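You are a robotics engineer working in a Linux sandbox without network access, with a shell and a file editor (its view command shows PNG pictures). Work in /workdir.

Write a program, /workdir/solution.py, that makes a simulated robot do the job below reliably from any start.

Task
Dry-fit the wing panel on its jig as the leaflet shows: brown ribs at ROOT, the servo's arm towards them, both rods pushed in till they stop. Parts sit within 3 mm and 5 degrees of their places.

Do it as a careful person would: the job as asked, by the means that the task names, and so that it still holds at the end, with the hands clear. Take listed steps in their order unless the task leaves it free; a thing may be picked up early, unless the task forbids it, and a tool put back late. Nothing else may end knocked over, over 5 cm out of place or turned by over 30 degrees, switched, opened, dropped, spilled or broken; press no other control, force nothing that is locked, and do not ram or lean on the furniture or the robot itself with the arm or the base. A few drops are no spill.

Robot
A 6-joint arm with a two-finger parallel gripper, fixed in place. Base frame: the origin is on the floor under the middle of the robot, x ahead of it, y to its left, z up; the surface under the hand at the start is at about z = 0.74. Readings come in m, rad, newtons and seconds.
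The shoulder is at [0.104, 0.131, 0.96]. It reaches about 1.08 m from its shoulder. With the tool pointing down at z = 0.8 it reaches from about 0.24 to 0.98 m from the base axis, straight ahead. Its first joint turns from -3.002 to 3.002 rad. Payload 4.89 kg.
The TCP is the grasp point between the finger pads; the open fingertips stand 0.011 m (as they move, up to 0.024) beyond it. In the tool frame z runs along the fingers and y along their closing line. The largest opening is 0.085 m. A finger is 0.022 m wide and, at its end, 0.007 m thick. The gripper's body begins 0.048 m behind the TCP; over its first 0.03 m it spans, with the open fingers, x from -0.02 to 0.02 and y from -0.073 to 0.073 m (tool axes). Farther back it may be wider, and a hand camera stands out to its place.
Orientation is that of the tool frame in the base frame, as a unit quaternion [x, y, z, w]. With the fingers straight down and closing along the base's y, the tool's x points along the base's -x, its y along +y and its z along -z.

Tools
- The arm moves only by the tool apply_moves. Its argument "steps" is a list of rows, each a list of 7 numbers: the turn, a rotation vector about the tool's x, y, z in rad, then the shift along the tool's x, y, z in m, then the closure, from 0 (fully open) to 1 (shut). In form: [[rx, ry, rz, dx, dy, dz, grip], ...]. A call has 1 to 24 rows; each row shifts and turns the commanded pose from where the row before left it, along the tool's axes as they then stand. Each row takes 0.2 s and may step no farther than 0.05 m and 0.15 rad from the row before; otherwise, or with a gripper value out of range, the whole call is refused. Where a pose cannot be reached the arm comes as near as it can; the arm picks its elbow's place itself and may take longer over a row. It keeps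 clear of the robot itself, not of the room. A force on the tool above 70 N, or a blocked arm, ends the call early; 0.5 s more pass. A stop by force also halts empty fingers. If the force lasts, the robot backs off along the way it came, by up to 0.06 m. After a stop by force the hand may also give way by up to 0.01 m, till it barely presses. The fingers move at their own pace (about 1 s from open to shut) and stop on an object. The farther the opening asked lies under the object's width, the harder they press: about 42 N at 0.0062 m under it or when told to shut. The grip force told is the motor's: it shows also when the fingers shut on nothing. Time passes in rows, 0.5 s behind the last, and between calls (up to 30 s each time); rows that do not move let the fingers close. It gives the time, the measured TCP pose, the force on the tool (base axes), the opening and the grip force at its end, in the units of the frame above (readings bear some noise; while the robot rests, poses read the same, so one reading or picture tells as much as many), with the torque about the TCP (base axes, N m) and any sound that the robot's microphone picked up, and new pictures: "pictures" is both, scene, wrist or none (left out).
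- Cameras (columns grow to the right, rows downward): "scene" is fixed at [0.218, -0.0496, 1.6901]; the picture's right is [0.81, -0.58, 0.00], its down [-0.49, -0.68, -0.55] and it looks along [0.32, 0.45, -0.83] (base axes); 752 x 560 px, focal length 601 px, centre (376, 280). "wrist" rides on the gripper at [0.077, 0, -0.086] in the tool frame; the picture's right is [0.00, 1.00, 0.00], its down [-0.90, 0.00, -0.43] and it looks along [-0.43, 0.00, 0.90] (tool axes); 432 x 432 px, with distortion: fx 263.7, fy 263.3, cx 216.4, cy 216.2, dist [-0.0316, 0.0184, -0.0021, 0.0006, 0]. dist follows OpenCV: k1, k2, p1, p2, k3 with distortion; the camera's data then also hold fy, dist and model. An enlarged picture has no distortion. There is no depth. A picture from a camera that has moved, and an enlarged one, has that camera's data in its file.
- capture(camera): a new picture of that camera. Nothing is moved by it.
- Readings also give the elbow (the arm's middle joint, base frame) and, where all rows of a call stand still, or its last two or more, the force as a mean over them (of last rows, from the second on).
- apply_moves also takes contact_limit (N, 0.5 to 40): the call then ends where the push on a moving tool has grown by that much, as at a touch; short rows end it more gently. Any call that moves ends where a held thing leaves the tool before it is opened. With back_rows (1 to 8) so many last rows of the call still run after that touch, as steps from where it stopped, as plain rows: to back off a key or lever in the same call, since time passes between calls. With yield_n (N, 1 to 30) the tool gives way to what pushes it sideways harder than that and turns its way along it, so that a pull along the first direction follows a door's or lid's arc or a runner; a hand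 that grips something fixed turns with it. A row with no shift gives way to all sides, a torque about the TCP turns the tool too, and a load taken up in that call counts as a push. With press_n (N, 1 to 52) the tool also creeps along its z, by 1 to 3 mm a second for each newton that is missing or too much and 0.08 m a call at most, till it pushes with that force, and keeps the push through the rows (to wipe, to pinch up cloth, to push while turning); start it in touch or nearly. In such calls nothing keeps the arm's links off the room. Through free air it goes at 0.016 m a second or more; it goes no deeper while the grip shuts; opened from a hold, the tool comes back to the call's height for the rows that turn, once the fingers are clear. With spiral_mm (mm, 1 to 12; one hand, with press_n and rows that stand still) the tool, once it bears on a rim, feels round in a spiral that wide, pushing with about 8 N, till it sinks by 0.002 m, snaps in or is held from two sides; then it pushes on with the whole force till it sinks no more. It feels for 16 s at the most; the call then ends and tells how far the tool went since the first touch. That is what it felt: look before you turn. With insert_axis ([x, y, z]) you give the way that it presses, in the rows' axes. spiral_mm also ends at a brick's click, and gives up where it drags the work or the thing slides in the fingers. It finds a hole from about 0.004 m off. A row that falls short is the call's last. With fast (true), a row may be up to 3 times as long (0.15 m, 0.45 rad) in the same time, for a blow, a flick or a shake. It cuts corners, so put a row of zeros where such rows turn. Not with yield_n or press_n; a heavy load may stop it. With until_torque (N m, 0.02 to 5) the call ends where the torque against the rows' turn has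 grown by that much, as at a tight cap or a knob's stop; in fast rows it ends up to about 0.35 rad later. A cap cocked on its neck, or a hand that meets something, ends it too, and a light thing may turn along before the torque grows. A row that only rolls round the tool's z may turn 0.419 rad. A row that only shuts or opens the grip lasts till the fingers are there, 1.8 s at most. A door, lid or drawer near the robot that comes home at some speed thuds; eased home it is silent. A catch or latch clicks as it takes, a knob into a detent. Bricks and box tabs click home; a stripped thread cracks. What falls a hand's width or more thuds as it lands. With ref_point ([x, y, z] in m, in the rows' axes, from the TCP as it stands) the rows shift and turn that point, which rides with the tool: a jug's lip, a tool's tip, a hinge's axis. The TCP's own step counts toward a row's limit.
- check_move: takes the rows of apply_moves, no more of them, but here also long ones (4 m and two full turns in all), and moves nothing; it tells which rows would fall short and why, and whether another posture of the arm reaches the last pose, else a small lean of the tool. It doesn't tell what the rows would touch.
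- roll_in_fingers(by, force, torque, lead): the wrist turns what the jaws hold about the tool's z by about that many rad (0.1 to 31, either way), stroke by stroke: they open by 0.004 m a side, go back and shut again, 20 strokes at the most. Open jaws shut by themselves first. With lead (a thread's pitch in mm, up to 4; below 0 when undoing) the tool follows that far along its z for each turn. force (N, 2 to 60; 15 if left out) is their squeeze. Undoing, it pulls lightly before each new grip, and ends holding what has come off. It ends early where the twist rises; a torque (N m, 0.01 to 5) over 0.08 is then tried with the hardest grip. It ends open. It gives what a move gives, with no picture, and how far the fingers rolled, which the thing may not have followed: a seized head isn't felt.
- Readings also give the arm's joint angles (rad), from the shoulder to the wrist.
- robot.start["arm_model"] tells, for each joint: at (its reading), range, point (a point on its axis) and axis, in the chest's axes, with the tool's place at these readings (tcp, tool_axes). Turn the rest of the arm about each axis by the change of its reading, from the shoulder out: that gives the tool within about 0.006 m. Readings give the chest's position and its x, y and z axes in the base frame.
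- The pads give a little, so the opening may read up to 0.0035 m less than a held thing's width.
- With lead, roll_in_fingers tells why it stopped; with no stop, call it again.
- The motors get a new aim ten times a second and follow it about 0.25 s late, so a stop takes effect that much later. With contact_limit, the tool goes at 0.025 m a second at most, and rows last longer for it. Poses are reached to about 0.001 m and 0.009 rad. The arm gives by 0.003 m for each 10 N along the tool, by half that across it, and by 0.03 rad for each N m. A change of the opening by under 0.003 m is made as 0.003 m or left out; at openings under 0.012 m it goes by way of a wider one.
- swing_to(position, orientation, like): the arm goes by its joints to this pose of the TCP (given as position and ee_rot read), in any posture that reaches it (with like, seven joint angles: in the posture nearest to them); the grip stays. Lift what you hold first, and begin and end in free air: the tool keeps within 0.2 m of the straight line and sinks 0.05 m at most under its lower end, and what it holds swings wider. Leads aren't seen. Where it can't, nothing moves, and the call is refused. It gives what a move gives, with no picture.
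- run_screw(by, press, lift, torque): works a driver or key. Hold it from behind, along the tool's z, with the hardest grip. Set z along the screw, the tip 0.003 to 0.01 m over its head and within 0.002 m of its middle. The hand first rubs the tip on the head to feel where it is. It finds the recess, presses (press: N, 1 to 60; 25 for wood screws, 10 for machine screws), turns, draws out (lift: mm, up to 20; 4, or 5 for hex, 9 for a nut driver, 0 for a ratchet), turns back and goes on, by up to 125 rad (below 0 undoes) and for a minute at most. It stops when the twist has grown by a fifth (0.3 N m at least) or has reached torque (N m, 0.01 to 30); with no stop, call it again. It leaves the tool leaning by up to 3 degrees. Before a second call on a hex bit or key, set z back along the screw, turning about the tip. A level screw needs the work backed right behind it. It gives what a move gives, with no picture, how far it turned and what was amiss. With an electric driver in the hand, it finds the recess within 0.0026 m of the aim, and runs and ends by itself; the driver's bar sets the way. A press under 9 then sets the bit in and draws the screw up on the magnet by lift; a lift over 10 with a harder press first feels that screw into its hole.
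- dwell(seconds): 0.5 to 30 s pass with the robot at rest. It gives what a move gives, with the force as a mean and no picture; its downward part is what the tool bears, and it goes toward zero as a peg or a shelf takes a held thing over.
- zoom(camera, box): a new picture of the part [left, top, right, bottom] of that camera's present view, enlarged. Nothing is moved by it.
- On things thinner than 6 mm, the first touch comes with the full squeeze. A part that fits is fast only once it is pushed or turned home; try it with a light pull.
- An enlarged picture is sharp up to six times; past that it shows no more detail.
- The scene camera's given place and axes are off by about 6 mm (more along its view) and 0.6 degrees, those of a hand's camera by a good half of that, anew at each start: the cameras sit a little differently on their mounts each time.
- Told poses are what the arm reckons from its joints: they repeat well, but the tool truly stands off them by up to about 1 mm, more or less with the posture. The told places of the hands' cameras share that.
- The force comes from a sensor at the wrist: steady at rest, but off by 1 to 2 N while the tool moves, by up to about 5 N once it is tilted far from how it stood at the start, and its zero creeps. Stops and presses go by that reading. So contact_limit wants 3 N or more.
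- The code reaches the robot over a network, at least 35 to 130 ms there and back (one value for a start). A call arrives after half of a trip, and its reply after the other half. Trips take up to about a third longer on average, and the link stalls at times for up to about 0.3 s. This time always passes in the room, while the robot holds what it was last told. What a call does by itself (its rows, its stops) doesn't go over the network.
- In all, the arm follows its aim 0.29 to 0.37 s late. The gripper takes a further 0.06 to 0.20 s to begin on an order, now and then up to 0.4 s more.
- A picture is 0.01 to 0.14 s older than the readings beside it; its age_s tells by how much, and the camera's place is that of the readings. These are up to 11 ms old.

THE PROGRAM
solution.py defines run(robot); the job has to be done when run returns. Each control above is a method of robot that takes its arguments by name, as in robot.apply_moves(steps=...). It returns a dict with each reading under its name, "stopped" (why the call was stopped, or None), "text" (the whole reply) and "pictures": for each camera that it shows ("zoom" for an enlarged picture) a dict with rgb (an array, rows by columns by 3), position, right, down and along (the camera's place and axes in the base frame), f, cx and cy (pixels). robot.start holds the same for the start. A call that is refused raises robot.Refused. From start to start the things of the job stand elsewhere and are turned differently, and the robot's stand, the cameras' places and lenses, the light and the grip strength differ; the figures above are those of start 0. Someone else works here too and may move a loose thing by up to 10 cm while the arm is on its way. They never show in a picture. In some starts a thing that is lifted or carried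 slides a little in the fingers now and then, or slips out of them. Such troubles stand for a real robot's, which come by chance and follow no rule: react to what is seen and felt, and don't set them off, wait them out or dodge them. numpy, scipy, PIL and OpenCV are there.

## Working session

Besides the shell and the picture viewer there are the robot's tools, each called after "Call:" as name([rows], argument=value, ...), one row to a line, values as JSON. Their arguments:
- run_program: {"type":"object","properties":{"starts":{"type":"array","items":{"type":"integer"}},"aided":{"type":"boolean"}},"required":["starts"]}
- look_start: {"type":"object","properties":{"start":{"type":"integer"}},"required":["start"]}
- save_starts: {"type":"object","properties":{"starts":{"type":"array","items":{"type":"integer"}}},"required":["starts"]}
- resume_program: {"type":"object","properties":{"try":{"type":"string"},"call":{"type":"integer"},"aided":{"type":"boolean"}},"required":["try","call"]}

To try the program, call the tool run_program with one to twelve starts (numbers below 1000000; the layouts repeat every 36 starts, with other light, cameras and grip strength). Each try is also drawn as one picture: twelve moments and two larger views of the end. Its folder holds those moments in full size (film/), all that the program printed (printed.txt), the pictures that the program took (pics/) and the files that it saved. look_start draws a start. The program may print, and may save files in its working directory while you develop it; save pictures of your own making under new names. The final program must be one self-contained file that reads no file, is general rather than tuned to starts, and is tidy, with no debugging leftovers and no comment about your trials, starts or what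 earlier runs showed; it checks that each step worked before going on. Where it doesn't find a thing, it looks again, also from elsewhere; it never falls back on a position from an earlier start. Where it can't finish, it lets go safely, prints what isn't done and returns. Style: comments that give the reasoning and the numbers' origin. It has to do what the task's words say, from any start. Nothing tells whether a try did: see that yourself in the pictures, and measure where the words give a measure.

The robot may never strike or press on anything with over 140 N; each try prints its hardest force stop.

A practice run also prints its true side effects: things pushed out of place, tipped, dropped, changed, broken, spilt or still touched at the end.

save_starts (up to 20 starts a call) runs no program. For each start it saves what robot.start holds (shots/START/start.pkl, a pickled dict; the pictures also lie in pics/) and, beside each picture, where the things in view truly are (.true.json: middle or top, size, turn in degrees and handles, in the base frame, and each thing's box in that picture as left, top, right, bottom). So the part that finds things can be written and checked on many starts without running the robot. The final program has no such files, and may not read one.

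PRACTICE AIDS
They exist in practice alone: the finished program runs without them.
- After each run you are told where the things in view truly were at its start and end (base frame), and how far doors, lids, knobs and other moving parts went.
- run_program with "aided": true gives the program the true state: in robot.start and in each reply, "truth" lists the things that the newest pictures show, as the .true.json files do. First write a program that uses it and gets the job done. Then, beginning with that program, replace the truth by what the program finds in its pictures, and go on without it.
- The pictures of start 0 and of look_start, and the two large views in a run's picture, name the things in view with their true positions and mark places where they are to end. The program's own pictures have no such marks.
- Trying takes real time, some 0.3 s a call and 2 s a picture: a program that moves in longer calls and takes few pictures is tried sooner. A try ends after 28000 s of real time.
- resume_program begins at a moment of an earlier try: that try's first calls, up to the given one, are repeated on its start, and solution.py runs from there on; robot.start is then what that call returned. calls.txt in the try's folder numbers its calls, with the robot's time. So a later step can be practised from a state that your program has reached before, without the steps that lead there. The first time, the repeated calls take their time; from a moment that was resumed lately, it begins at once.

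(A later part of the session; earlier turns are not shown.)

Call:
run_program(starts=[94,58,20,1], aided=true)

```text
start 94: the program ran to its end; ended at 10 s after 103 calls; force stops 0; side effects: none; picture: runs/066_start94/film.png
truly, at the start (base frame, m): tip plate middle [0.069, 0.806, 0.766], turned -45.0 degrees; pale rib middle [-0.034, 0.909, 0.762], turned -45.0 degrees; pale rib middle [-0.013, 0.888, 0.762], turned -45.0 degrees; pale rib middle [0.028, 0.847, 0.762], turned -45.0 degrees; pale rib middle [0.048, 0.827, 0.762], turned -45.0 degrees; pale rib middle [0.11, 0.765, 0.762], turned -45.0 degrees; root rib middle [0.007, 0.868, 0.762], turned -45.0 degrees; root rib middle [0.089, 0.786, 0.762], turned -45.0 degrees; slotted spar middle [0.48, 0.493, 0.759], turned 45.0 degrees; slotted spar middle [0.514, 0.467, 0.759], turned 45.0 degrees; leading edge strip middle [0.536, 0.445, 0.76], turned 45.0 degrees; trailing edge strip middle [0.558, 0.424, 0.758], turned 45.0 degrees; top spar middle [0.535, 0.241, 0.743], turned -135.0 degrees; top spar middle [0.624, 0.359, 0.743], turned 45.0 degrees; wing joiner rod middle [0.454, 0.631, 0.764], turned -45.0 degrees; locating rod middle [0.478, 0.655, 0.763], turned -45.0 degrees
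truly, at the end (base frame, m): tip plate middle [0.069, 0.806, 0.766], turned -45.0 degrees; pale rib middle [-0.034, 0.909, 0.762], turned -45.0 degrees; pale rib middle [-0.013, 0.888, 0.762], turned -45.0 degrees; pale rib middle [0.028, 0.847, 0.762], turned -45.0 degrees; pale rib middle [0.048, 0.827, 0.762], turned -45.0 degrees; pale rib middle [0.11, 0.765, 0.762], turned -45.0 degrees; root rib middle [0.007, 0.868, 0.762], turned -45.0 degrees; root rib middle [0.089, 0.786, 0.762], turned -45.0 degrees; slotted spar middle [0.48, 0.493, 0.759], turned 45.0 degrees; slotted spar middle [0.514, 0.467, 0.759], turned 45.0 degrees; leading edge strip middle [0.536, 0.445, 0.76], turned 45.0 degrees; trailing edge strip middle [0.558, 0.424, 0.758], turned 45.0 degrees; top spar middle [0.535, 0.241, 0.743], turned -135.0 degrees; top spar middle [0.624, 0.359, 0.743], turned 45.0 degrees; wing joiner rod middle [0.454, 0.631, 0.764], turned -45.0 degrees; locating rod middle [0.478, 0.655, 0.763], turned -45.0 degrees
scene [ 0.5  -0.32  1.87]
      -90  -75  -60  -45  -30  -15    0   15   30   45   60   75   90  105  120  135  150
 770  400  260  260  260  260  260  260  260  260  260  260  260  260  260  260  260  580
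 860  400  200  200  200  200  200  200  200  200  200  200  280  280  300  320  380  580
 950  420    -    -    -    -    -    -    -    -    -  320  340  340  360  400  440  580
1020  420    -    -    -    -    -    -    -    -    -  340  380  360  400  440  480  580
1080  420    -    -    -    -    -    -    -    -    -  360  380  380  420  440  500  580
1160  420    -    -    -    -    -    -    -    -    -  360  380  380  420  460  500  580

start 58: the program ran to its end; ended at 17 s after 103 calls; force stops 0; side effects: none; picture: runs/066_start58/film.png
truly, at the start (base frame, m): tip plate middle [0.069, 0.806, 0.766], turned -45.0 degrees; pale rib middle [-0.034, 0.909, 0.762], turned -45.0 degrees; pale rib middle [-0.013, 0.888, 0.762], turned -45.0 degrees; pale rib middle [0.028, 0.847, 0.762], turned -45.0 degrees; pale rib middle [0.048, 0.827, 0.762], turned -45.0 degrees; pale rib middle [0.11, 0.765, 0.762], turned -45.0 degrees; root rib middle [0.007, 0.868, 0.762], turned -45.0 degrees; root rib middle [0.089, 0.786, 0.762], turned -45.0 degrees; slotted spar middle [0.48, 0.493, 0.759], turned 45.0 degrees; slotted spar middle [0.514, 0.467, 0.759], turned 45.0 degrees; leading edge strip middle [0.536, 0.445, 0.76], turned 45.0 degrees; trailing edge strip middle [0.558, 0.424, 0.758], turned 45.0 degrees; top spar middle [0.535, 0.241, 0.743], turned -135.0 degrees; top spar middle [0.624, 0.359, 0.743], turned 45.0 degrees; wing joiner rod middle [0.454, 0.631, 0.764], turned -45.0 degrees; locating rod middle [0.478, 0.655, 0.763], turned -45.0 degrees
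truly, at the end (base frame, m): tip plate middle [0.069, 0.806, 0.766], turned -45.0 degrees; pale rib middle [-0.034, 0.909, 0.762], turned -45.0 degrees; pale rib middle [-0.013, 0.888, 0.762], turned -45.0 degrees; pale rib middle [0.028, 0.847, 0.762], turned -45.0 degrees; pale rib middle [0.048, 0.827, 0.762], turned -45.0 degrees; pale rib middle [0.11, 0.765, 0.762], turned -45.0 degrees; root rib middle [0.007, 0.868, 0.762], turned -45.0 degrees; root rib middle [0.089, 0.786, 0.762], turned -45.0 degrees; slotted spar middle [0.48, 0.493, 0.759], turned 45.0 degrees; slotted spar middle [0.514, 0.467, 0.759], turned 45.0 degrees; leading edge strip middle [0.536, 0.445, 0.76], turned 45.0 degrees; trailing edge strip middle [0.558, 0.424, 0.758], turned 45.0 degrees; top spar middle [0.535, 0.241, 0.743], turned -135.0 degrees; top spar middle [0.624, 0.359, 0.743], turned 45.0 degrees; wing joiner rod middle [0.454, 0.631, 0.764], turned -45.0 degrees; locating rod middle [0.478, 0.655, 0.763], turned -45.0 degrees
scene [ 0.33 -0.25  1.44]
      -90  -75  -60  -45  -30  -15    0   15   30   45   60   75   90  105  120  135  150
 770  380  260  260  260  260  260  260  260  260  260  260  260  260  260  260  260  580
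 860  400  200  200  200  200  200  200  200  200  200  200  280  280  300  320  380  580
 950  400    -    -    -    -    -    -    -    -    -  320  340  340  380  400  440  580
1020  420    -    -    -    -    -    -    -    -    -  360  380  360  400  440  480  580
1080  420    -    -    -    -    -    -    -    -    -  360  380  380  420  460  500  580
1160  420    -    -    -    -    -    -    -    -    -  360  380  380  420  460  500  580

start 20: the program ran to its end; ended at 9 s after 103 calls; force stops 0; side effects: none; picture: runs/066_start20/film.png
truly, at the start (base frame, m): tip plate middle [0.569, 0.671, 0.766], turned -90.0 degrees; pale rib middle [0.569, 0.816, 0.762], turned -90.0 degrees; pale rib middle [0.569, 0.787, 0.762], turned -90.0 degrees; pale rib middle [0.569, 0.729, 0.762], turned -90.0 degrees; pale rib middle [0.569, 0.7, 0.762], turned -90.0 degrees; pale rib middle [0.569, 0.613, 0.762], turned -90.0 degrees; root rib middle [0.569, 0.758, 0.762], turned -90.0 degrees; root rib middle [0.569, 0.642, 0.762], turned -90.0 degrees; slotted spar middle [0.637, 0.177, 0.747], turned 1.0 degrees; slotted spar middle [0.63, 0.131, 0.759], turned -2.0 degrees; leading edge strip middle [0.644, 0.086, 0.76], turned 0.0 degrees; trailing edge strip middle [0.644, 0.055, 0.758], turned 0.0 degrees; top spar middle [0.644, 0.024, 0.755], turned 0.0 degrees; top spar middle [0.723, -0.064, 0.743], turned -179.0 degrees; wing joiner rod middle [0.717, 0.275, 0.764], turned -90.0 degrees; locating rod middle [0.751, 0.275, 0.763], turned -90.0 degrees
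truly, at the end (base frame, m): tip plate middle [0.569, 0.671, 0.766], turned -90.0 degrees; pale rib middle [0.569, 0.816, 0.762], turned -90.0 degrees; pale rib middle [0.569, 0.787, 0.762], turned -90.0 degrees; pale rib middle [0.569, 0.729, 0.762], turned -90.0 degrees; pale rib middle [0.569, 0.7, 0.762], turned -90.0 degrees; pale rib middle [0.569, 0.613, 0.762], turned -90.0 degrees; root rib middle [0.569, 0.758, 0.762], turned -90.0 degrees; root rib middle [0.569, 0.642, 0.762], turned -90.0 degrees; slotted spar middle [0.637, 0.177, 0.747], turned 1.0 degrees; slotted spar middle [0.63, 0.131, 0.759], turned -2.0 degrees; leading edge strip middle [0.644, 0.086, 0.76], turned 0.0 degrees; trailing edge strip middle [0.644, 0.055, 0.758], turned 0.0 degrees; top spar middle [0.644, 0.024, 0.755], turned 0.0 degrees; top spar middle [0.723, -0.064, 0.743], turned -179.0 degrees; wing joiner rod middle [0.717, 0.275, 0.764], turned -90.0 degrees; locating rod middle [0.751, 0.275, 0.763], turned -90.0 degrees
scene [ 0.14 -0.35  1.44]
      -90  -75  -60  -45  -30  -15    0   15   30   45   60   75   90  105  120  135  150
 770  400  260  260  260  260  260  260  260  260  260  260  260  260  260  260  260  580
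 860  400  200  200  200  200  200  200  200  200  200  200  280  280  300  320  380  580
 950  420    -    -    -    -    -    -    -    -    -  320  340  340  360  400  440  580
1020  420    -    -    -    -    -    -    -    -    -  360  380  360  400  440  480  580
1080  420    -    -    -    -    -    -    -    -    -  360  380  380  420  440  500  580
1160  420    -    -    -    -    -    -    -    -    -  360  380  380  420  460  500  580

start 1: the program ran to its end; ended at 13 s after 103 calls; force stops 0; side effects: none; picture: runs/066_start1/film.png
truly, at the start (base frame, m): tip plate middle [0.619, 0.421, 0.766], turned -90.0 degrees; pale rib middle [0.619, 0.566, 0.762], turned -90.0 degrees; pale rib middle [0.619, 0.537, 0.762], turned -90.0 degrees; pale rib middle [0.619, 0.479, 0.762], turned -90.0 degrees; pale rib middle [0.619, 0.45, 0.762], turned -90.0 degrees; pale rib middle [0.619, 0.363, 0.762], turned -90.0 degrees; root rib middle [0.619, 0.508, 0.762], turned -90.0 degrees; root rib middle [0.619, 0.392, 0.762], turned -90.0 degrees; slotted spar middle [0.603, -0.072, 0.747], turned 2.0 degrees; slotted spar middle [0.694, -0.133, 0.759], turned 0.0 degrees; leading edge strip middle [0.694, -0.164, 0.76], turned 0.0 degrees; trailing edge strip middle [0.694, -0.195, 0.758], turned 0.0 degrees; top spar middle [0.694, -0.226, 0.755], turned 0.0 degrees; top spar middle [0.613, -0.304, 0.743], turned 161.0 degrees; wing joiner rod middle [0.767, 0.025, 0.764], turned -90.0 degrees; locating rod middle [0.801, 0.025, 0.763], turned -90.0 degrees
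truly, at the end (base frame, m): tip plate middle [0.619, 0.421, 0.766], turned -90.0 degrees; pale rib middle [0.619, 0.566, 0.762], turned -90.0 degrees; pale rib middle [0.619, 0.537, 0.762], turned -90.0 degrees; pale rib middle [0.619, 0.479, 0.762], turned -90.0 degrees; pale rib middle [0.619, 0.45, 0.762], turned -90.0 degrees; pale rib middle [0.619, 0.363, 0.762], turned -90.0 degrees; root rib middle [0.619, 0.508, 0.762], turned -90.0 degrees; root rib middle [0.619, 0.392, 0.762], turned -90.0 degrees; slotted spar middle [0.603, -0.072, 0.747], turned 2.0 degrees; slotted spar middle [0.694, -0.133, 0.759], turned 0.0 degrees; leading edge strip middle [0.694, -0.164, 0.76], turned 0.0 degrees; trailing edge strip middle [0.694, -0.195, 0.758], turned 0.0 degrees; top spar middle [0.694, -0.226, 0.755], turned 0.0 degrees; top spar middle [0.613, -0.304, 0.743], turned 161.0 degrees; wing joiner rod middle [0.767, 0.025, 0.764], turned -90.0 degrees; locating rod middle [0.801, 0.025, 0.763], turned -90.0 degrees
scene [ 0.28 -0.66  1.41]
      -90  -75  -60  -45  -30  -15    0   15   30   45   60   75   90  105  120  135  150
 770  400  260  260  260  260  260  260  260  260  260  260  260  260  260  260  260  580
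 860  400  200  200  200  200  200  200  200  200  200  200  280  280  300  320  380  580
 950  420    -    -    -    -    -    -    -    -    -  320  340  340  360  400  440  580
1020  420    -    -    -    -    -    -    -    -    -  360  380  360  400  440  480  580
1080  420    -    -    -    -    -    -    -    -    -  360  380  380  420  440  500  580
1160  420    -    -    -    -    -    -    -    -    -  360  380  380  420  460  500  580
```

```bash
cd /workdir; wc -l src/*.py; cat src/20_hand.py
```

```text
    87 src/00_head.py
   199 src/10_shapes.py
   223 src/15_kinds.py
   221 src/20_hand.py
   198 src/30_fit.py
   228 src/40_search.py
   463 src/50_bench.py
   143 src/60_grip.py
   647 src/70_job.py
  2409 total
# ---------------------------------------------------------------------------------------------
# The hand and its camera
# ---------------------------------------------------------------------------------------------

# The camera's stated mount in the tool's axes: it leans 25.5 degrees towards the fingers.
CAMERA = shift(77, 0, -86) @ turn("y", -25.5) @ turn("z", 90)
FULL_GAP = 85.2
PICTURE_SIZE, FOCAL_LENGTH = 432, 264


def fingertip(gap):
    """How far the fingertips stand beyond the TCP: they swing on links of 57 mm."""
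    return 24 - 57 + np.sqrt(57 ** 2 - (gap / 2 - 6) ** 2)


@functools.cache
def gripper_solid(gap, camera):
    """Wrist, body, links, fingers and maybe the camera in the tool's axes, a little too large."""
    tip, half = fingertip(gap), gap / 2
    cells = [box((-58, 58), (-58, 58), (-300, -180)), box((-38, 38), (-45, 45), (-180, -62)),
             box((-20, 20), (-60, 60), (-62, -46))]
    if camera:
        cells.append(box((62, 100), (-20, 20), (-125, -92)))
    # Cross sections: z, half the width, and y of the inner and the outer face.
    finger = [(tip, 11, half, half + 7), (tip - 34, 11, half, half + 7.5),
              (tip - 38, 11.5, half, half + 17), (tip - 46, 18, half + 2, half + 30),
              (-46, 20, 3, 62 + half / 4)]
    backing = [(tip - 5, 7, half + 6, half + 11), (tip - 10, 7, half + 6, half + 13.5),
               (tip - 36, 7, half + 6, half + 14)]
    for side, levels in itertools.product((-1, 1), (finger, backing)):
        for lower, upper in zip(levels, levels[1:]):
            cells.append([(sx * level[1], side * level[2 + k], level[0])
                          for sx in (-1, 1) for k in (0, 1) for level in (upper, lower)])
    return Solid(cells, 4)


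def posture(pose):
    """How many mm the arm could reach beyond this tool pose, and the last joint's angle in
    degrees. The lengths are those of robot.start["arm_model"]."""
    wrist = pose[:3, 3] - 242 * pose[:3, 2] - (60, 0, 960)
    swing = np.arctan2(wrist[1], wrist[0]) - np.arcsin(127 / max(np.hypot(*wrist[:2]), 127))
    sideways = np.array([-np.sin(swing), np.cos(swing), 0])
    forward = unit(np.cross(pose[:3, 2], sideways))
    spare = 817 - np.linalg.norm(wrist - 100 * forward - 127 * sideways)
    return spare, np.degrees(np.arctan2(forward @ pose[:3, 1], -forward @ pose[:3, 0]))


def reachable(pose, margin=18):
    """The arm stops some 15 mm short of full stretch, and its last joint at 175 degrees."""
    spare, twist = posture(pose)
    return spare > margin and abs(twist) < 168


class Picture:
    """A wrist picture with the camera's geometry. Its hand pose comes from the camera's data,
    which are ten times finer than the pose readings."""

    def __init__(self, data, hand):
        self.owner, self.gap = hand, hand.gap
        self.rgb = hand.evenly_exposed(np.asarray(data["rgb"], np.float32))
        left, _, right = np.linalg.svd(np.transpose([data["right"], data["down"], data["along"]]))
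        self.told = frame(left @ right, 1000 * np.asarray(data["position"]))
        self.hand = self.told @ inverse(CAMERA)
        self.focal = np.array([data["f"], data.get("fy", data["f"])])
        self.centre = np.array([data["cx"], data["cy"]])
        self.distortion = data.get("dist", (0, 0, 0, 0, 0))
        self.limit = np.array(self.rgb.shape[1::-1]) - 3

    @property
    def camera(self):
        return self.told @ self.owner.mount_error

    @property
    def eye(self):
        return self.camera[:3, 3]

    def project(self, points, camera=None):
        local = carry(inverse(self.camera if camera is None else camera), points)
        slopes = np.clip(local[..., :2] / np.maximum(local[..., 2:], 1), -1.5, 1.5)
        x, y = np.moveaxis(slopes, -1, 0)
        k1, k2, p1, p2, _ = self.distortion
        r2 = x * x + y * y
        radial = 1 + k1 * r2 + k2 * r2 * r2
        return self.centre + self.focal * np.stack(
            [x * radial + 2 * p1 * x * y + p2 * (r2 + 2 * x * x),
             y * radial + 2 * p2 * x * y + p1 * (r2 + 2 * y * y)], -1)

    def colours(self, pixels):
        """Colours at a two-dimensional array of pixel positions."""
        return cv2.remap(self.rgb, pixels.astype(np.float32), None, cv2.INTER_LINEAR,
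                         borderMode=cv2.BORDER_REPLICATE)

    def samples(self, points):
        """The colours of those of the points that it sees."""
        return self.colours(self.project(points)[None])[0][self.sees(points)]

    def tints(self, points):
        return self.owner.tint(self.colours(self.project(points)[None])[0])

    def sees(self, points, bodies=()):
        """Whether points are in the picture and hidden neither by the gripper nor by bodies,
        which are pairs of a solid and its pose."""
        pixels = self.project(points)
        seen = ((pixels > 2) & (pixels < self.limit)).all(-1)
        # The camera's housing is left out: with its mounting error, the eye may lie inside it.
        for solid, pose in [(self.owner.gripper(self.gap, camera=False), self.hand), *bodies]:
            back = inverse(pose)
            seen[seen] = ~solid.blocks(carry(back, points[seen]), carry(back, self.eye))
        return seen


class Hand:
    """Moves the tool through poses in the base frame and takes the wrist pictures."""

    def __init__(self, robot):
        self.robot, self.reading = robot, robot.start
        self.mount_error = np.eye(4)
        self.white = None               # the colour that this camera gives the jig
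        self.table_tint = None
        self.closure = 0.0
        self.aim = self.pose            # what the robot's commanded pose is believed to be

    @property
    def pose(self):
        return frame(Rotation.from_quat(self.reading["ee_rot"]).as_matrix(),
                     1000 * np.asarray(self.reading["position"]))

    @property
    def gap(self):
        return 1000 * self.reading["finger_gap"]

    @property
    def force(self):
        return np.array(self.reading["force"], float)

    @staticmethod
    def gripper(gap, camera=True):
        return gripper_solid(round(gap), camera)

    def tint(self, rgb):
        """Colours in the terms of the kit's table. The 8 added levels calm the grain in shadows."""
        red, green, blue = np.moveaxis((rgb + 8) / (self.white + 8), -1, 0)
        return np.log(np.stack([red / green, blue / green, (red + green + blue) / 3], -1))

    def evenly_exposed(self, rgb):
        """Each picture sets its own exposure; this undoes that by the table's brightness."""
        if self.table_tint is None:
            return rgb
        tints = self.tint(cv2.resize(rgb, (54, 54), interpolation=cv2.INTER_AREA)) - self.table_tint
        table = np.linalg.norm(tints[..., :2], axis=2) < 0.08
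        return rgb / np.float32(np.exp(np.median(tints[table, 2]))) if table.mean() > 0.1 else rgb

    @property
    def _rest(self):
        """A row that stands still."""
        return [0.0] * 6 + [self.closure]

    def _rows(self, poses, stride, swing):
        rows, last = [], self.aim
        for pose in poses:
            whole = to_vector(inverse(last) @ pose)
            count = int(np.ceil(max(np.linalg.norm(whole[:3]) / stride,
                                    np.linalg.norm(whole[3:]) / swing, 1) - 1e-6))
            for k in range(count):
                axes = Rotation.from_rotvec(whole[3:] * k / count).as_matrix()
                rows.append([*(whole[3:] / count).tolist(),
                             *(axes.T @ whole[:3] / count / 1000).tolist(), self.closure])
            last = pose
        return rows

    def move(self, *poses, stride=40, swing=0.14, **options):
        """Goes through the poses, by stride mm and swing rad a row at most, and comes to rest.
        Returns why the robot stopped short, or None."""
        rows = self._rows(poses, stride, swing) + [self._rest]
        for first in range(0, len(rows), 24):
            self.reading = self.robot.apply_moves(steps=rows[first:first + 24], **options)
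            if self.reading["stopped"]:
                self.aim = self.pose
                return self.reading["stopped"]
        # Poses are reached to 1 mm and 0.009 rad. More means that the arm fell short, and the
        # rest is scatter round the commanded pose, which readings therefore correct only in part.
        miss = to_vector(inverse(poses[-1]) @ self.pose)
        short = np.linalg.norm(miss[:3]) > 6 or np.linalg.norm(miss[3:]) > 0.04
        self.aim = blend(poses[-1], self.pose, 1 if short else 0.5)
        return "out of reach" if short else None

    def way(self, target, level, retreat=(0, 0, 0)):
        """Poses that lead up to the level (a height of the TCP), across and down to the target.
        The way across is shifted by the retreat, and on it the wrist turns the way round that its
        last joint allows. The corners come twice, so the arm doesn't cut them."""
        start, end = [shift(z=max(level - pose[2, 3], 0)) @ pose for pose in (self.aim, target)]
        twists = [posture(pose)[1] for pose in (start, end)]
        plain = [shift(*retreat) @ pose @ turn("z", -twist)
                 for pose, twist in zip((start, end), twists)]
        across = [blend(*plain, share) @ turn("z", np.interp(share, (0, 1), twists))
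                  for share in np.linspace(0, 1, 2 + int(abs(twists[1] - twists[0]) / 50))]
        return [start, *across, end, target]

    def feel_down(self, width, force):
        """Feels round, in a spiral so many mm wide, for where the tool sinks, and presses on."""
        down = (-self.pose[2, :3]).tolist()
        self.reading = self.robot.apply_moves(steps=[self._rest] * 2, spiral_mm=width,
                                              press_n=force, insert_axis=down)
        self.aim = self.pose

    def open_to(self, gap):
        self.closure = float(np.clip(1 - gap / FULL_GAP, 0, 1))
        self.reading = self.robot.apply_moves(steps=[self._rest] * 2)

    def picture(self):
        return Picture(self.robot.capture(camera="wrist")["pictures"]["wrist"], self)

    def scene(self):
        return Picture(self.robot.capture(camera="scene")["pictures"]["scene"], self)

    def enlarged(self, middle, size):
        left, top = np.clip(np.subtract(middle, size / 2), 0, PICTURE_SIZE - size)
        area = [float(v) for v in (left, top, left + size, top + size)]
        return Picture(self.robot.zoom(camera="wrist", box=area)["pictures"]["zoom"], self)
```

```bash
cd /workdir; cat src/50_bench.py
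```

```text
# ---------------------------------------------------------------------------------------------
# The bench: where the jig, the parts and everything else stand
# ---------------------------------------------------------------------------------------------

STATED_TABLE = 740
# The stretch of bench that belongs to this kit, and the same up to its front edge (jig's axes).
WORK_AREA = box((-270, 420), (-560, 490), (0, 0))
FRONT_AREA = box((-390, 290), (-560, 490), (0, 0))


def lean(pose, pivot, degrees):
    """The pose, leant towards the robot about the pivot, which brings far things into reach."""
    bearing = shift(*pivot) @ turn("z", np.degrees(np.arctan2(pivot[1], pivot[0])))
    return bearing @ turn("y", -degrees) @ inverse(bearing) @ pose


class Clutter:
    """Maps of what isn't part of the kit: racks, the leaflet, other people's things. They run
    along the jig's axes, which are the bench's: x leads from its front to the wall."""

    def __init__(self, plan, hand, jig):
        self.low, self.pitch, self.table = plan.low, plan.pitch, jig[2, 3] - BOARD[2]
        self.to_map = inverse(plan.level)
        x, y, _ = np.moveaxis(plan.grid, -1, 0)
        tints = hand.tint(cv2.GaussianBlur(plan.rgb, (0, 0), 1))
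        self.bare = np.linalg.norm((tints - hand.table_tint)[..., :2], axis=2) < 0.14
        self.bare &= plan.rgb.any(2)
        self.wall = x[0, self.bare.mean(0) > 0.1].max()
        dark = (likeness(tints, FIXTURE) > 0.5) & plan.rgb.any(2)
        self.racks = self.filtered(self.filtered(dark, cv2.MORPH_OPEN, 11), cv2.MORPH_DILATE, 9) > 0
        self.things = self.filtered(~self.bare & ~dark & plan.rgb.any(2), cv2.MORPH_CLOSE, 8)
        self.things[self.footprint(carry(jig, JIG.extremes), 12)] = 0
        # Behind the jig and the ribs' rack, only leaflets fill a square of 60 mm.
        filled = cv2.blur(self.things.astype(np.float32), [int(60 / self.pitch)] * 2) > 0.8
        filled = self.filtered(filled & (x > 130), cv2.MORPH_DILATE, 60)
        self.leaflet = np.cumsum(filled & self.things, axis=1) > 0
        # Another job's leaflet may stand in line with ours at the map's edge, and hardly show.
        rim = np.abs(y - y.mean()) > len(self.bare) * self.pitch / 2 - 30
        self.leaflet |= rim & (x > 200)
        self.paper = self.filtered(self.leaflet | (x > self.wall), cv2.MORPH_DILATE, 14) > 0
        _, self.cradle = plan.bars(dark.astype(np.float32), *CRADLE, 1)[0]
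        self.cradle[2, 3] = self.table + CRADLE_SEAT
        self.heights = None

    def filtered(self, image, operation, width):
        square = np.ones([int(width / self.pitch)] * 2)
        return cv2.morphologyEx(image.astype(np.uint8), operation, square)

    def cells(self, points):
        """Column and row of each point."""
        spots = carry(self.to_map, points)[..., :2]
        return np.round((spots - self.low) / self.pitch).astype(np.int32)

    def inset(self, points):
        """How far the points lie behind the map's front edge."""
        return self.cells(points)[:, 0] * self.pitch

    def footprint(self, corners, margin):
        outline = cv2.convexHull(self.cells(corners))
        image = cv2.fillConvexPoly(np.zeros(self.bare.shape, np.uint8), outline, 1)
        return cv2.polylines(image, [outline], True, 1, int(2 * margin / self.pitch)) > 0

    def rate_heights(self, parts):
        """What is left besides the parts may be 70 mm high. A leaflet is 265 mm high and leans
        back by 0.6 mm for each mm of height. All get a margin of 10 mm."""
        for part in parts:
            self.things[self.footprint(part.corners, 8)] = 0
            if part.kind.name == "servo tray":                  # it hides the post that it rests on
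                self.racks |= self.footprint(part.corners, 1)
        wedge = np.minimum(np.cumsum(self.leaflet, axis=1) * self.pitch / 0.6, 275)
        heights = np.where(self.leaflet, wedge, 70 * self.filtered(self.things, cv2.MORPH_OPEN, 16))
        self.heights = cv2.dilate(heights.astype(np.float32), np.ones([int(20 / self.pitch)] * 2))

    def at(self, image, points):
        cells = np.clip(self.cells(points), 0, np.array(image.shape[::-1]) - 1)
        return image[cells[..., 1], cells[..., 0]]

    def in_cradle(self, point):
        return (np.abs(carry(inverse(self.cradle), point)[:2]) < np.divide(CRADLE, 2)).all()

    def explains(self, part):
        """Whether a sighting may be just the edge of the leaflet or the wall or, for a rod, that
        of a rack. With its label hidden, the servo looks like any dark thing that stood there."""
        if (self.at(self.paper, part.axis).mean() > 0.7
                or carry(self.to_map, part.middle)[0] > self.wall - 60):
            return True
        if part.kind.name == "servo" and part.pose[2, 2] < 0.7:
            return self.at(self.racks | (self.things > 0), part.corners).mean() > 0.4
        return (part.kind.rod and self.at(self.racks, part.axis).mean() > 0.8
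                and not self.in_cradle(part.middle))

    def hits(self, points):
        """Whether any of the points may touch something tall. Nothing is known of what stands
        more than 80 mm to the left and right of the map: it may be a wall."""
        half = len(self.bare) * self.pitch / 2
        x, y, _ = carry(self.to_map, points).T
        beyond = (np.abs(y - self.low[1] - half) > half + 80) | (x > self.wall - 15)
        heights = np.where(beyond, np.inf, self.at(self.heights, points))
        return ((heights > 0) & (points[:, 2] < self.table + heights)).any()

    def rack_depth(self, points):
        """How deep the points may go into a rack: with their pegs, racks are 18 mm high."""
        return (self.table + 19 - points[self.at(self.racks, points), 2]).max(initial=0)

    def rack_inroad(self, points):
        """How far the points reach sideways into a rack's plate, which is 8 mm thick or more."""
        inside = cv2.distanceTransform(self.racks.astype(np.uint8), cv2.DIST_L2, 3) * self.pitch
        return self.at(inside, points[points[:, 2] < self.table + 7]).max(initial=0)

    def tops(self, points):
        """How high whatever stands under each point may be: a part may have hidden a rack."""
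        racks = 18 * ~self.at(self.bare, points)
        return self.table + np.maximum(racks, self.at(self.heights, points))


class Bench:
    def __init__(self, hand):
        self.hand, self.parts = hand, []
        self.jig = self.clutter = None

    @property
    def table(self):
        return self.jig[2, 3] - BOARD[2]

    def bodies(self, near, but=None, margin=60):
        """The solids and poses of the parts that come within the margin of the points' box."""
        low, high = near.min(0) - margin, near.max(0) + margin
        return [(part.kind.solid, part.pose) for part in self.parts if part is not but
                and (part.corners.max(0) > low).all() and (part.corners.min(0) < high).all()]

    def around(self, part):
        """What may hide or touch the part."""
        return [(JIG, self.jig), *self.bodies(part.corners, but=part)]

    # Getting about ---------------------------------------------------------------------------

    def go(self, target, level, load=np.empty((0, 3))):
        """Takes the hand to the target by a way at that level or higher on which neither the
        gripper nor its load (points in the tool's axes) meets anything tall."""
        hand = self.hand
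        points = np.vstack([hand.gripper(hand.gap).points[::3], load])

        def clear(way):
            poses = [blend(start, end, share) for start, end in zip(way, way[1:-1])
                     for share in np.linspace(0, 1, 12)]
            inside = all(np.hypot(*pose[:2, 3]) > 300 and reachable(pose, 10) for pose in way[1:-2])
            return inside and not any(self.clutter.hits(carry(pose, points)) for pose in poses)

        if self.clutter:
            way = next(filter(clear, (hand.way(target, level + rise, -retreat * self.jig[:3, 0])
                                      for rise in (0, 50, 120, 250)
                                      for retreat in (0, 50, 100, 170))), None)
        else:
            way = hand.way(target, level)
        if way is None:
            raise Mishap("there is no clear way for the arm")
        if len(load):                   # it may have slid in the fingers and hang lower
            stop = hand.move(*way[:-1]) or hand.move(target, stride=4, contact_limit=6)
        else:
            stop = hand.move(*way)
        if stop:
            debug("STOP", stop)
            raise Mishap("the arm was stopped on its way")

    def hover(self, pose):
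        """Takes the empty hand to a pose from which to look, as near to this one as it reaches."""
        for _ in range(5):
            if not reachable(pose, 30):
                pose = lean(pose, (pose @ CAMERA)[:3, 3], 5)
        while not reachable(pose, 30) and np.hypot(*pose[:2, 3]) > 500:
            pose = shift(*-10 * unit(pose[:2, 3])) @ pose
        self.go(pose, STATED_TABLE + 120)

    # The jig ---------------------------------------------------------------------------------

    def find_jig(self):
        """Spots the jig in the scene camera, else in the wrist camera, and then makes sure of it
        from close by. The hand stays over the leaflet's height until the jig is known."""
        hand, level = self.hand, shift(z=STATED_TABLE + BOARD[2])
        above = shift(z=322) @ DOWN
        for bearing in (None, 0, 30, -30, 60, -60, 90, -90):
            if bearing is not None:
                self.go(level @ turn("z", bearing) @ shift(450) @ above, (level @ above)[2, 3])
            for picture in (hand.scene(), hand.picture()):
                rough = spot_jig(picture, level, 1000, 4)       # as far as the arm reaches
                if rough is None or not reachable(rough @ shift(-30) @ above):
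                    continue
                self.go(rough @ shift(-30) @ above, (level @ above)[2, 3])
                view = hand.picture()
                rough = spot_jig(view, rough, 260, 2)
                if rough is None:
                    continue
                views = [view, *[hand.enlarged((x, 140), 216) for x in (130, 302)]]
                rough = fit(BARE_BOARD, None, rough, views, (5, 5, 5, 0.5, 0.5, 1.5))[0]
                # The spars' lines lie off centre, which tells ROOT from TIP. On the true jig,
                # 0.6 to 0.85 of the printed lines are found.
                self.jig, score = max((fit_jig(rough @ turn("z", way), views, (1, 0.2))
                                       for way in (0, 180)), key=lambda found: found[1])
                debug("jig", to_vector(self.jig), score)
                if score > 0.4 and self.calibrate(views) > 0.45:
                    self.balance_colours(views)
                    return
                hand.mount_error = np.eye(4)
        raise Trouble("the jig is nowhere to be seen")

    def calibrate(self, views):
        """Finds how the camera truly sits on the hand, and the jig to half a millimetre, from the
        first views of the jig and more with the hand turned and tilted. Returns the share of the
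        printed lines that then agree with the views."""
        hand = self.hand
        # The turns grow by degrees, so that the error never shows as a jump from one printed
        # line to the next, which is only 3.7 mm away.
        stands = ((-10, 0, 170, 0, 0), (-10, 0, 130, 12, 10), (-10, 0, 110, 35, 22),
                  (0, -20, 100, 90, 0), (0, -40, 100, 90, -25), (-20, 0, 100, -20, -20),
                  (0, 30, 100, -90, -20), (0, 0, 110, -90, 20))
        for x, y, z, yaw, pitch in stands:
            self.hover(self.jig @ shift(x, y, z) @ turn("z", yaw) @ turn("y", pitch) @ DOWN)
            views += [hand.picture(), hand.enlarged((216, 130), 216)]
            # What the camera's error doesn't explain is put down to the jig, whose place is free.
            self.jig, score = fit_jig(self.jig, views, (6, 0.6), mount_spread=(2, 0.4))
        debug("calibrate", to_vector(self.jig), score, to_vector(hand.mount_error) * [1, 1, 1, 1e3, 1e3, 1e3])
        return score

    def balance_colours(self, views):
        """Notes the colours that this camera, in this light, gives the jig and the table."""
        hand = self.hand
        spots = carry(self.jig, [(x, y, 0) for x in range(-60, 61, 20)
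                                 for y in range(-132, 133, 44)])
        ring = carry(self.jig, [(x, y, -BOARD[2]) for x in (-180, -150, -120, 125)
                                for y in range(-160, 161, 20)])
        # The first view shows the jig with the table round it, and sets the brightness. Its white
        # may be overexposed, so the hue comes from wherever the jig isn't.
        whites = np.concatenate([view.samples(spots) for view in views])
        hue = np.median(unit(whites[whites.max(1) < 245]), 0)
        hand.white = hue * (np.median(views[0].samples(spots), 0) / hue).max()
        hand.table_tint = hand.tint(np.median(views[0].samples(ring), 0))
        debug("white", hand.white, np.median(views[0].samples(spots), 0), hand.table_tint)

    # The parts -------------------------------------------------------------------------------

    def overfly(self, area):
        """Pictures that cover the area (corners in the jig's axes), mostly twice over."""
        hand, pictures = self.hand, []
        first, last = np.clip([area[:, 1].min() + 50, area[:, 1].max() - 80], -510, 410)
        rows = np.linspace(first, last, max(2, 1 + int(np.ceil((last - first) / 150))))
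        if carry(inverse(self.jig), hand.aim[:3, 3])[1] > rows.mean():
            rows = rows[::-1]
        hand.open_to(FULL_GAP)
        for y in rows:
            # From this height the picture's two upper quarters cover 650 by 300 mm of bench.
            # Beside the leaflet there is less bench to cover.
            x = np.clip(area[:, 0].mean() + 10, -80, np.interp(y, (-150, 300), (85, 20)))
            self.hover(self.jig @ shift(x, y - 50, 325) @ turn("z", -90) @ DOWN)
            pictures += [hand.enlarged((x, 108), 216) for x in (108, 324)]
        return pictures

    def plan(self, pictures, area, height):
        """A plan at this height over the table, with three cells to a rib's thickness."""
        level = shift(*self.jig[:2, 3], self.table + height) @ turn("z", heading(self.jig))
        return Plan(pictures, level, area, 1.25)

    def survey(self, wanted):
        """Maps the bench and finds the wanted parts, which stand on the table or in racks."""
        pictures = self.overfly(WORK_AREA)
        plan = self.plan(pictures, WORK_AREA, 16)
        clutter = Clutter(plan, self.hand, self.jig)
        missing = collections.Counter(wanted)
        # Most parts stand upright; those that aren't found so are looked for on their sides.
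        for upright in (True, False):
            matches = [match for kind in +missing
                       for match in sightings(kind, upright, pictures, plan, clutter)]
            for match in sorted(matches, key=lambda match: -match.score):
                taken = any(match.covers(part) or part.covers(match) for part in self.parts)
                if match.sure and missing[match.kind] and not taken:
                    missing[match.kind] -= 1
                    self.parts.append(match)
        clutter.rate_heights(self.parts)
        self.clutter = clutter
        debug_plan(plan, clutter)

    def find(self, kind, gone=None):
        """Finds one more part of the kind: first near where one has gone missing, then anywhere,
        then from elsewhere. It may lie on the table, on the jig or on what is fitted there."""
        # A white strip on the white jig doesn't show in a plan, but its edges still fit where it
        # is likely to be: in its place, or under the spot where it went missing.
        areas, likely = [WORK_AREA, FRONT_AREA], [self.jig @ place for place in kind.places]
        if gone:
            beside = [Part(kind, shift(*across * gone.bearing[:3, 1]) @ gone.pose)
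                      for across in (0, -12, 12)]
            likely += [shift(z=-self.fall(part)) @ part.pose for part in beside]
            x, y, _ = carry(inverse(self.jig), gone.middle)
            reach = 130 + kind.solid.size[0] / 2
            near = box((x - reach, x + reach), (y - reach, y + reach), (0, 0))
            areas.insert(0, np.clip(near, FRONT_AREA[0], WORK_AREA[-1]))
        for area in areas:
            pictures = self.overfly(area)
            plans = [self.plan(pictures, area, height) for height in (8, 26, 46)]
            matches = [match for plan, upright in itertools.product(plans, (True, False))
                       for match in sightings(kind, upright, pictures, plan, self.clutter)]
            matches += [best_match(kind, [pose], pictures, (5, 5, 4, 3, 1, 2)) for pose in likely]
            # From afar even a faint match is worth a close look, unless a known part explains it.
            promise = {match: match.edges * min(match.colour, novelty(match, pictures, self.parts))
                       for match in matches}
            matches = sorted((match for match in matches if promise[match] > 0.04),
                             key=promise.get, reverse=True)
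            distinct = [match for k, match in enumerate(matches) if all(
                np.linalg.norm(match.middle - better.middle) > 6 for better in matches[:k])]
            for part in distinct[:6]:
                debug("try", part.middle, part.edges, part.colour, promise[part] / part.edges)
                if self.confirm(part):
                    self.parts.append(part)
                    return part
        raise Lost(f"no further {kind.name} is to be seen")

    def vantage(self, part, bearing, slant):
        """A hand pose whose camera sees the part, slanting by so many degrees along the bearing:
        the nearest and most upright one that is in reach and clear of everything."""
        gripper, target = self.hand.gripper(FULL_GAP).points, part.middle
        # From 250 mm, both ends of a strip are in the picture.
        nearest = 250 if part.kind.solid.size[0] > 300 else 210
        for distance, degrees in itertools.product((nearest, 270, 320, 380), range(0, 46, 5)):
            eye = shift(*target) @ turn("z", bearing) @ turn("y", -slant) @ shift(z=distance)
            pose = shift(*eye[:3, 3]) @ turn("z", bearing) @ DOWN @ shift(*-CAMERA[:3, 3])
            pose = lean(pose, target, degrees)
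            points = carry(pose, gripper)
            if (reachable(pose, 25) and np.hypot(*pose[:2, 3]) > 300
                    and points[:, 2].min() > self.table + 75
                    and not self.clutter.hits(points - (0, 0, 15))):
                return distance + 3 * degrees, pose
        return np.inf, None

    def inspect(self, part):
        """Close pictures of the part, taken across its length at two slants."""
        hand, options = self.hand, []
        for side in (-90, 90):
            costs, poses = zip(*[self.vantage(part, heading(part.bearing) + side, slant)
                                 for slant in (28, -6)])
            if np.isfinite(sum(costs)):
                options.append((sum(costs) + 0.2 * abs(posture(poses[0])[1]), poses))
        pictures = []
        for pose in min(options, key=lambda option: option[0])[1] if options else ():
            self.go(pose, self.table + 110)
            if hand.gap < FULL_GAP - 2:
                hand.open_to(FULL_GAP)
            pictures += self.close_ups(part)
        return pictures

    def close_ups(self, part):
        """Enlarged pictures that between them show the whole part."""
        corners = carry(inverse(self.hand.pose @ CAMERA), part.corners)
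        pixels = PICTURE_SIZE / 2 + FOCAL_LENGTH * corners[:, :2] / corners[:, 2:]
        low, high = np.clip([pixels.min(0) - 22, pixels.max(0) + 22], 0, PICTURE_SIZE)
        count = 1 + int(high[0] - low[0] > 260)
        size = max((high[0] - low[0]) / count, high[1] - low[1], PICTURE_SIZE / 5)
        return [self.hand.enlarged((x, (low[1] + high[1]) / 2), size)
                for x in np.linspace(low[0], high[0], 2 * count + 1)[1::2]]

    def confirm(self, part):
        """Looks closely at a part and settles its pose, its side and which way round it lies.
        Returns whether it is there. One that has fallen, or been knocked, may lean on something."""
        def likely(guess):
            return not self.sunk(guess) and self.fall(guess, part) < 3

        new, floated = part not in self.parts, False
        for _ in range(4):
            pictures, before = self.inspect(part), part.middle
            if not pictures:
                return False
            match = identify(part, pictures, self.around(part), new or part.snags > 0, likely)
            if part.kind.rod:
                match = self.at_rest(match, pictures, self.around(part))
            # The edge of a board or a sheet may pass for a long part, but it has no ends.
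            if new: debug("novelty", novelty(match, pictures, self.parts))
            if (not match.sure or match.ends < 0.1 or self.sunk(match)
                    or self.clutter.explains(match)
                    or new and novelty(match, pictures, self.parts) < 0.3):
                debug("refused", match.middle, match.edges, match.colour, match.ends)
                return False
            part.pose, part.edges, part.colour = match.pose, match.edges, match.colour
            if np.linalg.norm(part.middle - before) > 8 and not floated:
                continue
            # With nothing to hold it up there, it is looked at again lower down. After that,
            # only a very good match is believed.
            fall = self.fall(part)
            if fall < 3 or floated:
                if floated: debug("floated", fall, part.edges)
                return fall < 3 or part.edges > 0.45
            part.pose, floated = shift(z=-fall) @ part.pose, True
        return False

    def fall(self, part, but=None):
        """How far the part could sink before something but that one held up both of its halves."""
        along = part.bearing[:3, 0] @ part.pose[:3, :3]
        return max(self.half_fall(part, side * along, but or part) for side in (-1, 1))

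    def half_fall(self, part, along, but):
        """The same for the half, and a tenth more, that lies along this direction in its axes."""
        solid = part.kind.solid

        def half(points):
            return points[(points - solid.middle) @ along > -0.1 * solid.size[0]]

        def free(depth):
            """Its edges may come down on something, or its faces on something's edges."""
            sink = (0, 0, depth)
            return solid.clearance(half(carry(inverse(part.pose), rims + sink)), 1) >= 1 and all(
                other.clearance(carry(inverse(pose), points - sink), 1) >= 1
                for other, pose in others)

        points = carry(part.pose, half(solid.points))
        most = (points[:, 2] - self.clutter.tops(points)).min()
        most -= 4 * self.clutter.in_cradle(part.middle)         # higher than the other racks
        others = [(JIG, self.jig), *self.bodies(points, but, margin=most + 2)]
        rims = np.vstack([carry(pose, other.points) for other, pose in others])
        depth = 0
        while depth < most and free(depth):
            depth += 1
        return depth

    def at_rest(self, rod, pictures, bodies):
        """A rod's shading hides its outline, and a band of it may pass for the whole rod at
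        another height. So it is also fitted as lying level on the table or in the cradle."""
        rest = self.table + CRADLE_SEAT * self.clutter.in_cradle(rod.middle)
        if rod.middle[2] > rest + 18:
            return rod
        level = shift(*rod.middle[:2], rest) @ turn("z", heading(rod.bearing))
        resting = best_match(rod.kind, [level @ shift(y=y) for y in (-3, 0, 3)], pictures,
                             (2, 1, 0.1, 0.1, 0.05, 1), bodies)
        debug("rest", rod.middle, rod.score, resting.middle, resting.score)
        return resting if resting.score > 0.7 * rod.score else rod

    def sunk(self, part):
        """Whether a sighting puts the part into the table or the jig's board."""
        points = carry(inverse(self.jig), part.vertices)
        over_board = (np.abs(points[:, :2]) < np.divide(BOARD[:2], 2) - 3).all(1)
        return points[:, 2].min() < -BOARD[2] - 4 or (points[over_board, 2] < -3).sum() > 1

    def vacant(self, points, but):
        """Whether the table is bare at the points, with no part but that one within 8 mm."""
        clutter = self.clutter
        bare = clutter.at(clutter.bare, points) | (clutter.inset(points) < 30)
        return bare.mean() > 0.97 and all(
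            np.hypot(*(carry(pose, solid.points)[:, None] - points)[..., :2].T).min() > 8
            for solid, pose in self.bodies(points, but))

    def off_jig(self, part, margin):
        """Whether the part lies that far outside the board, seen from above."""
        points = carry(inverse(self.jig), part.axis)[:, :2]
        return (np.abs(points) > np.divide(BOARD[:2], 2) + margin).any(1).all()

    def on_bare_table(self, part, but=None):
        return np.abs(part.ground[2, 3] - self.table) < 4 and self.vacant(part.axis, but or part)

    def free_spots(self, part):
        """Ground frames on bare table before the jig, with room for the part and the fingers."""
        half = part.kind.solid.size[0] / 2 + 15
        patch = [(x, y, 0) for x in np.linspace(-half, half, 30) for y in range(-40, 41, 8)]
        for y, x in itertools.product((0, -80, 80, -160, 160, -240, 240), (-165, -195, -220)):
            ground = self.jig @ shift(x, y, -BOARD[2]) @ turn("z", 90)
            if self.vacant(carry(ground, patch), but=part):
                yield ground
```

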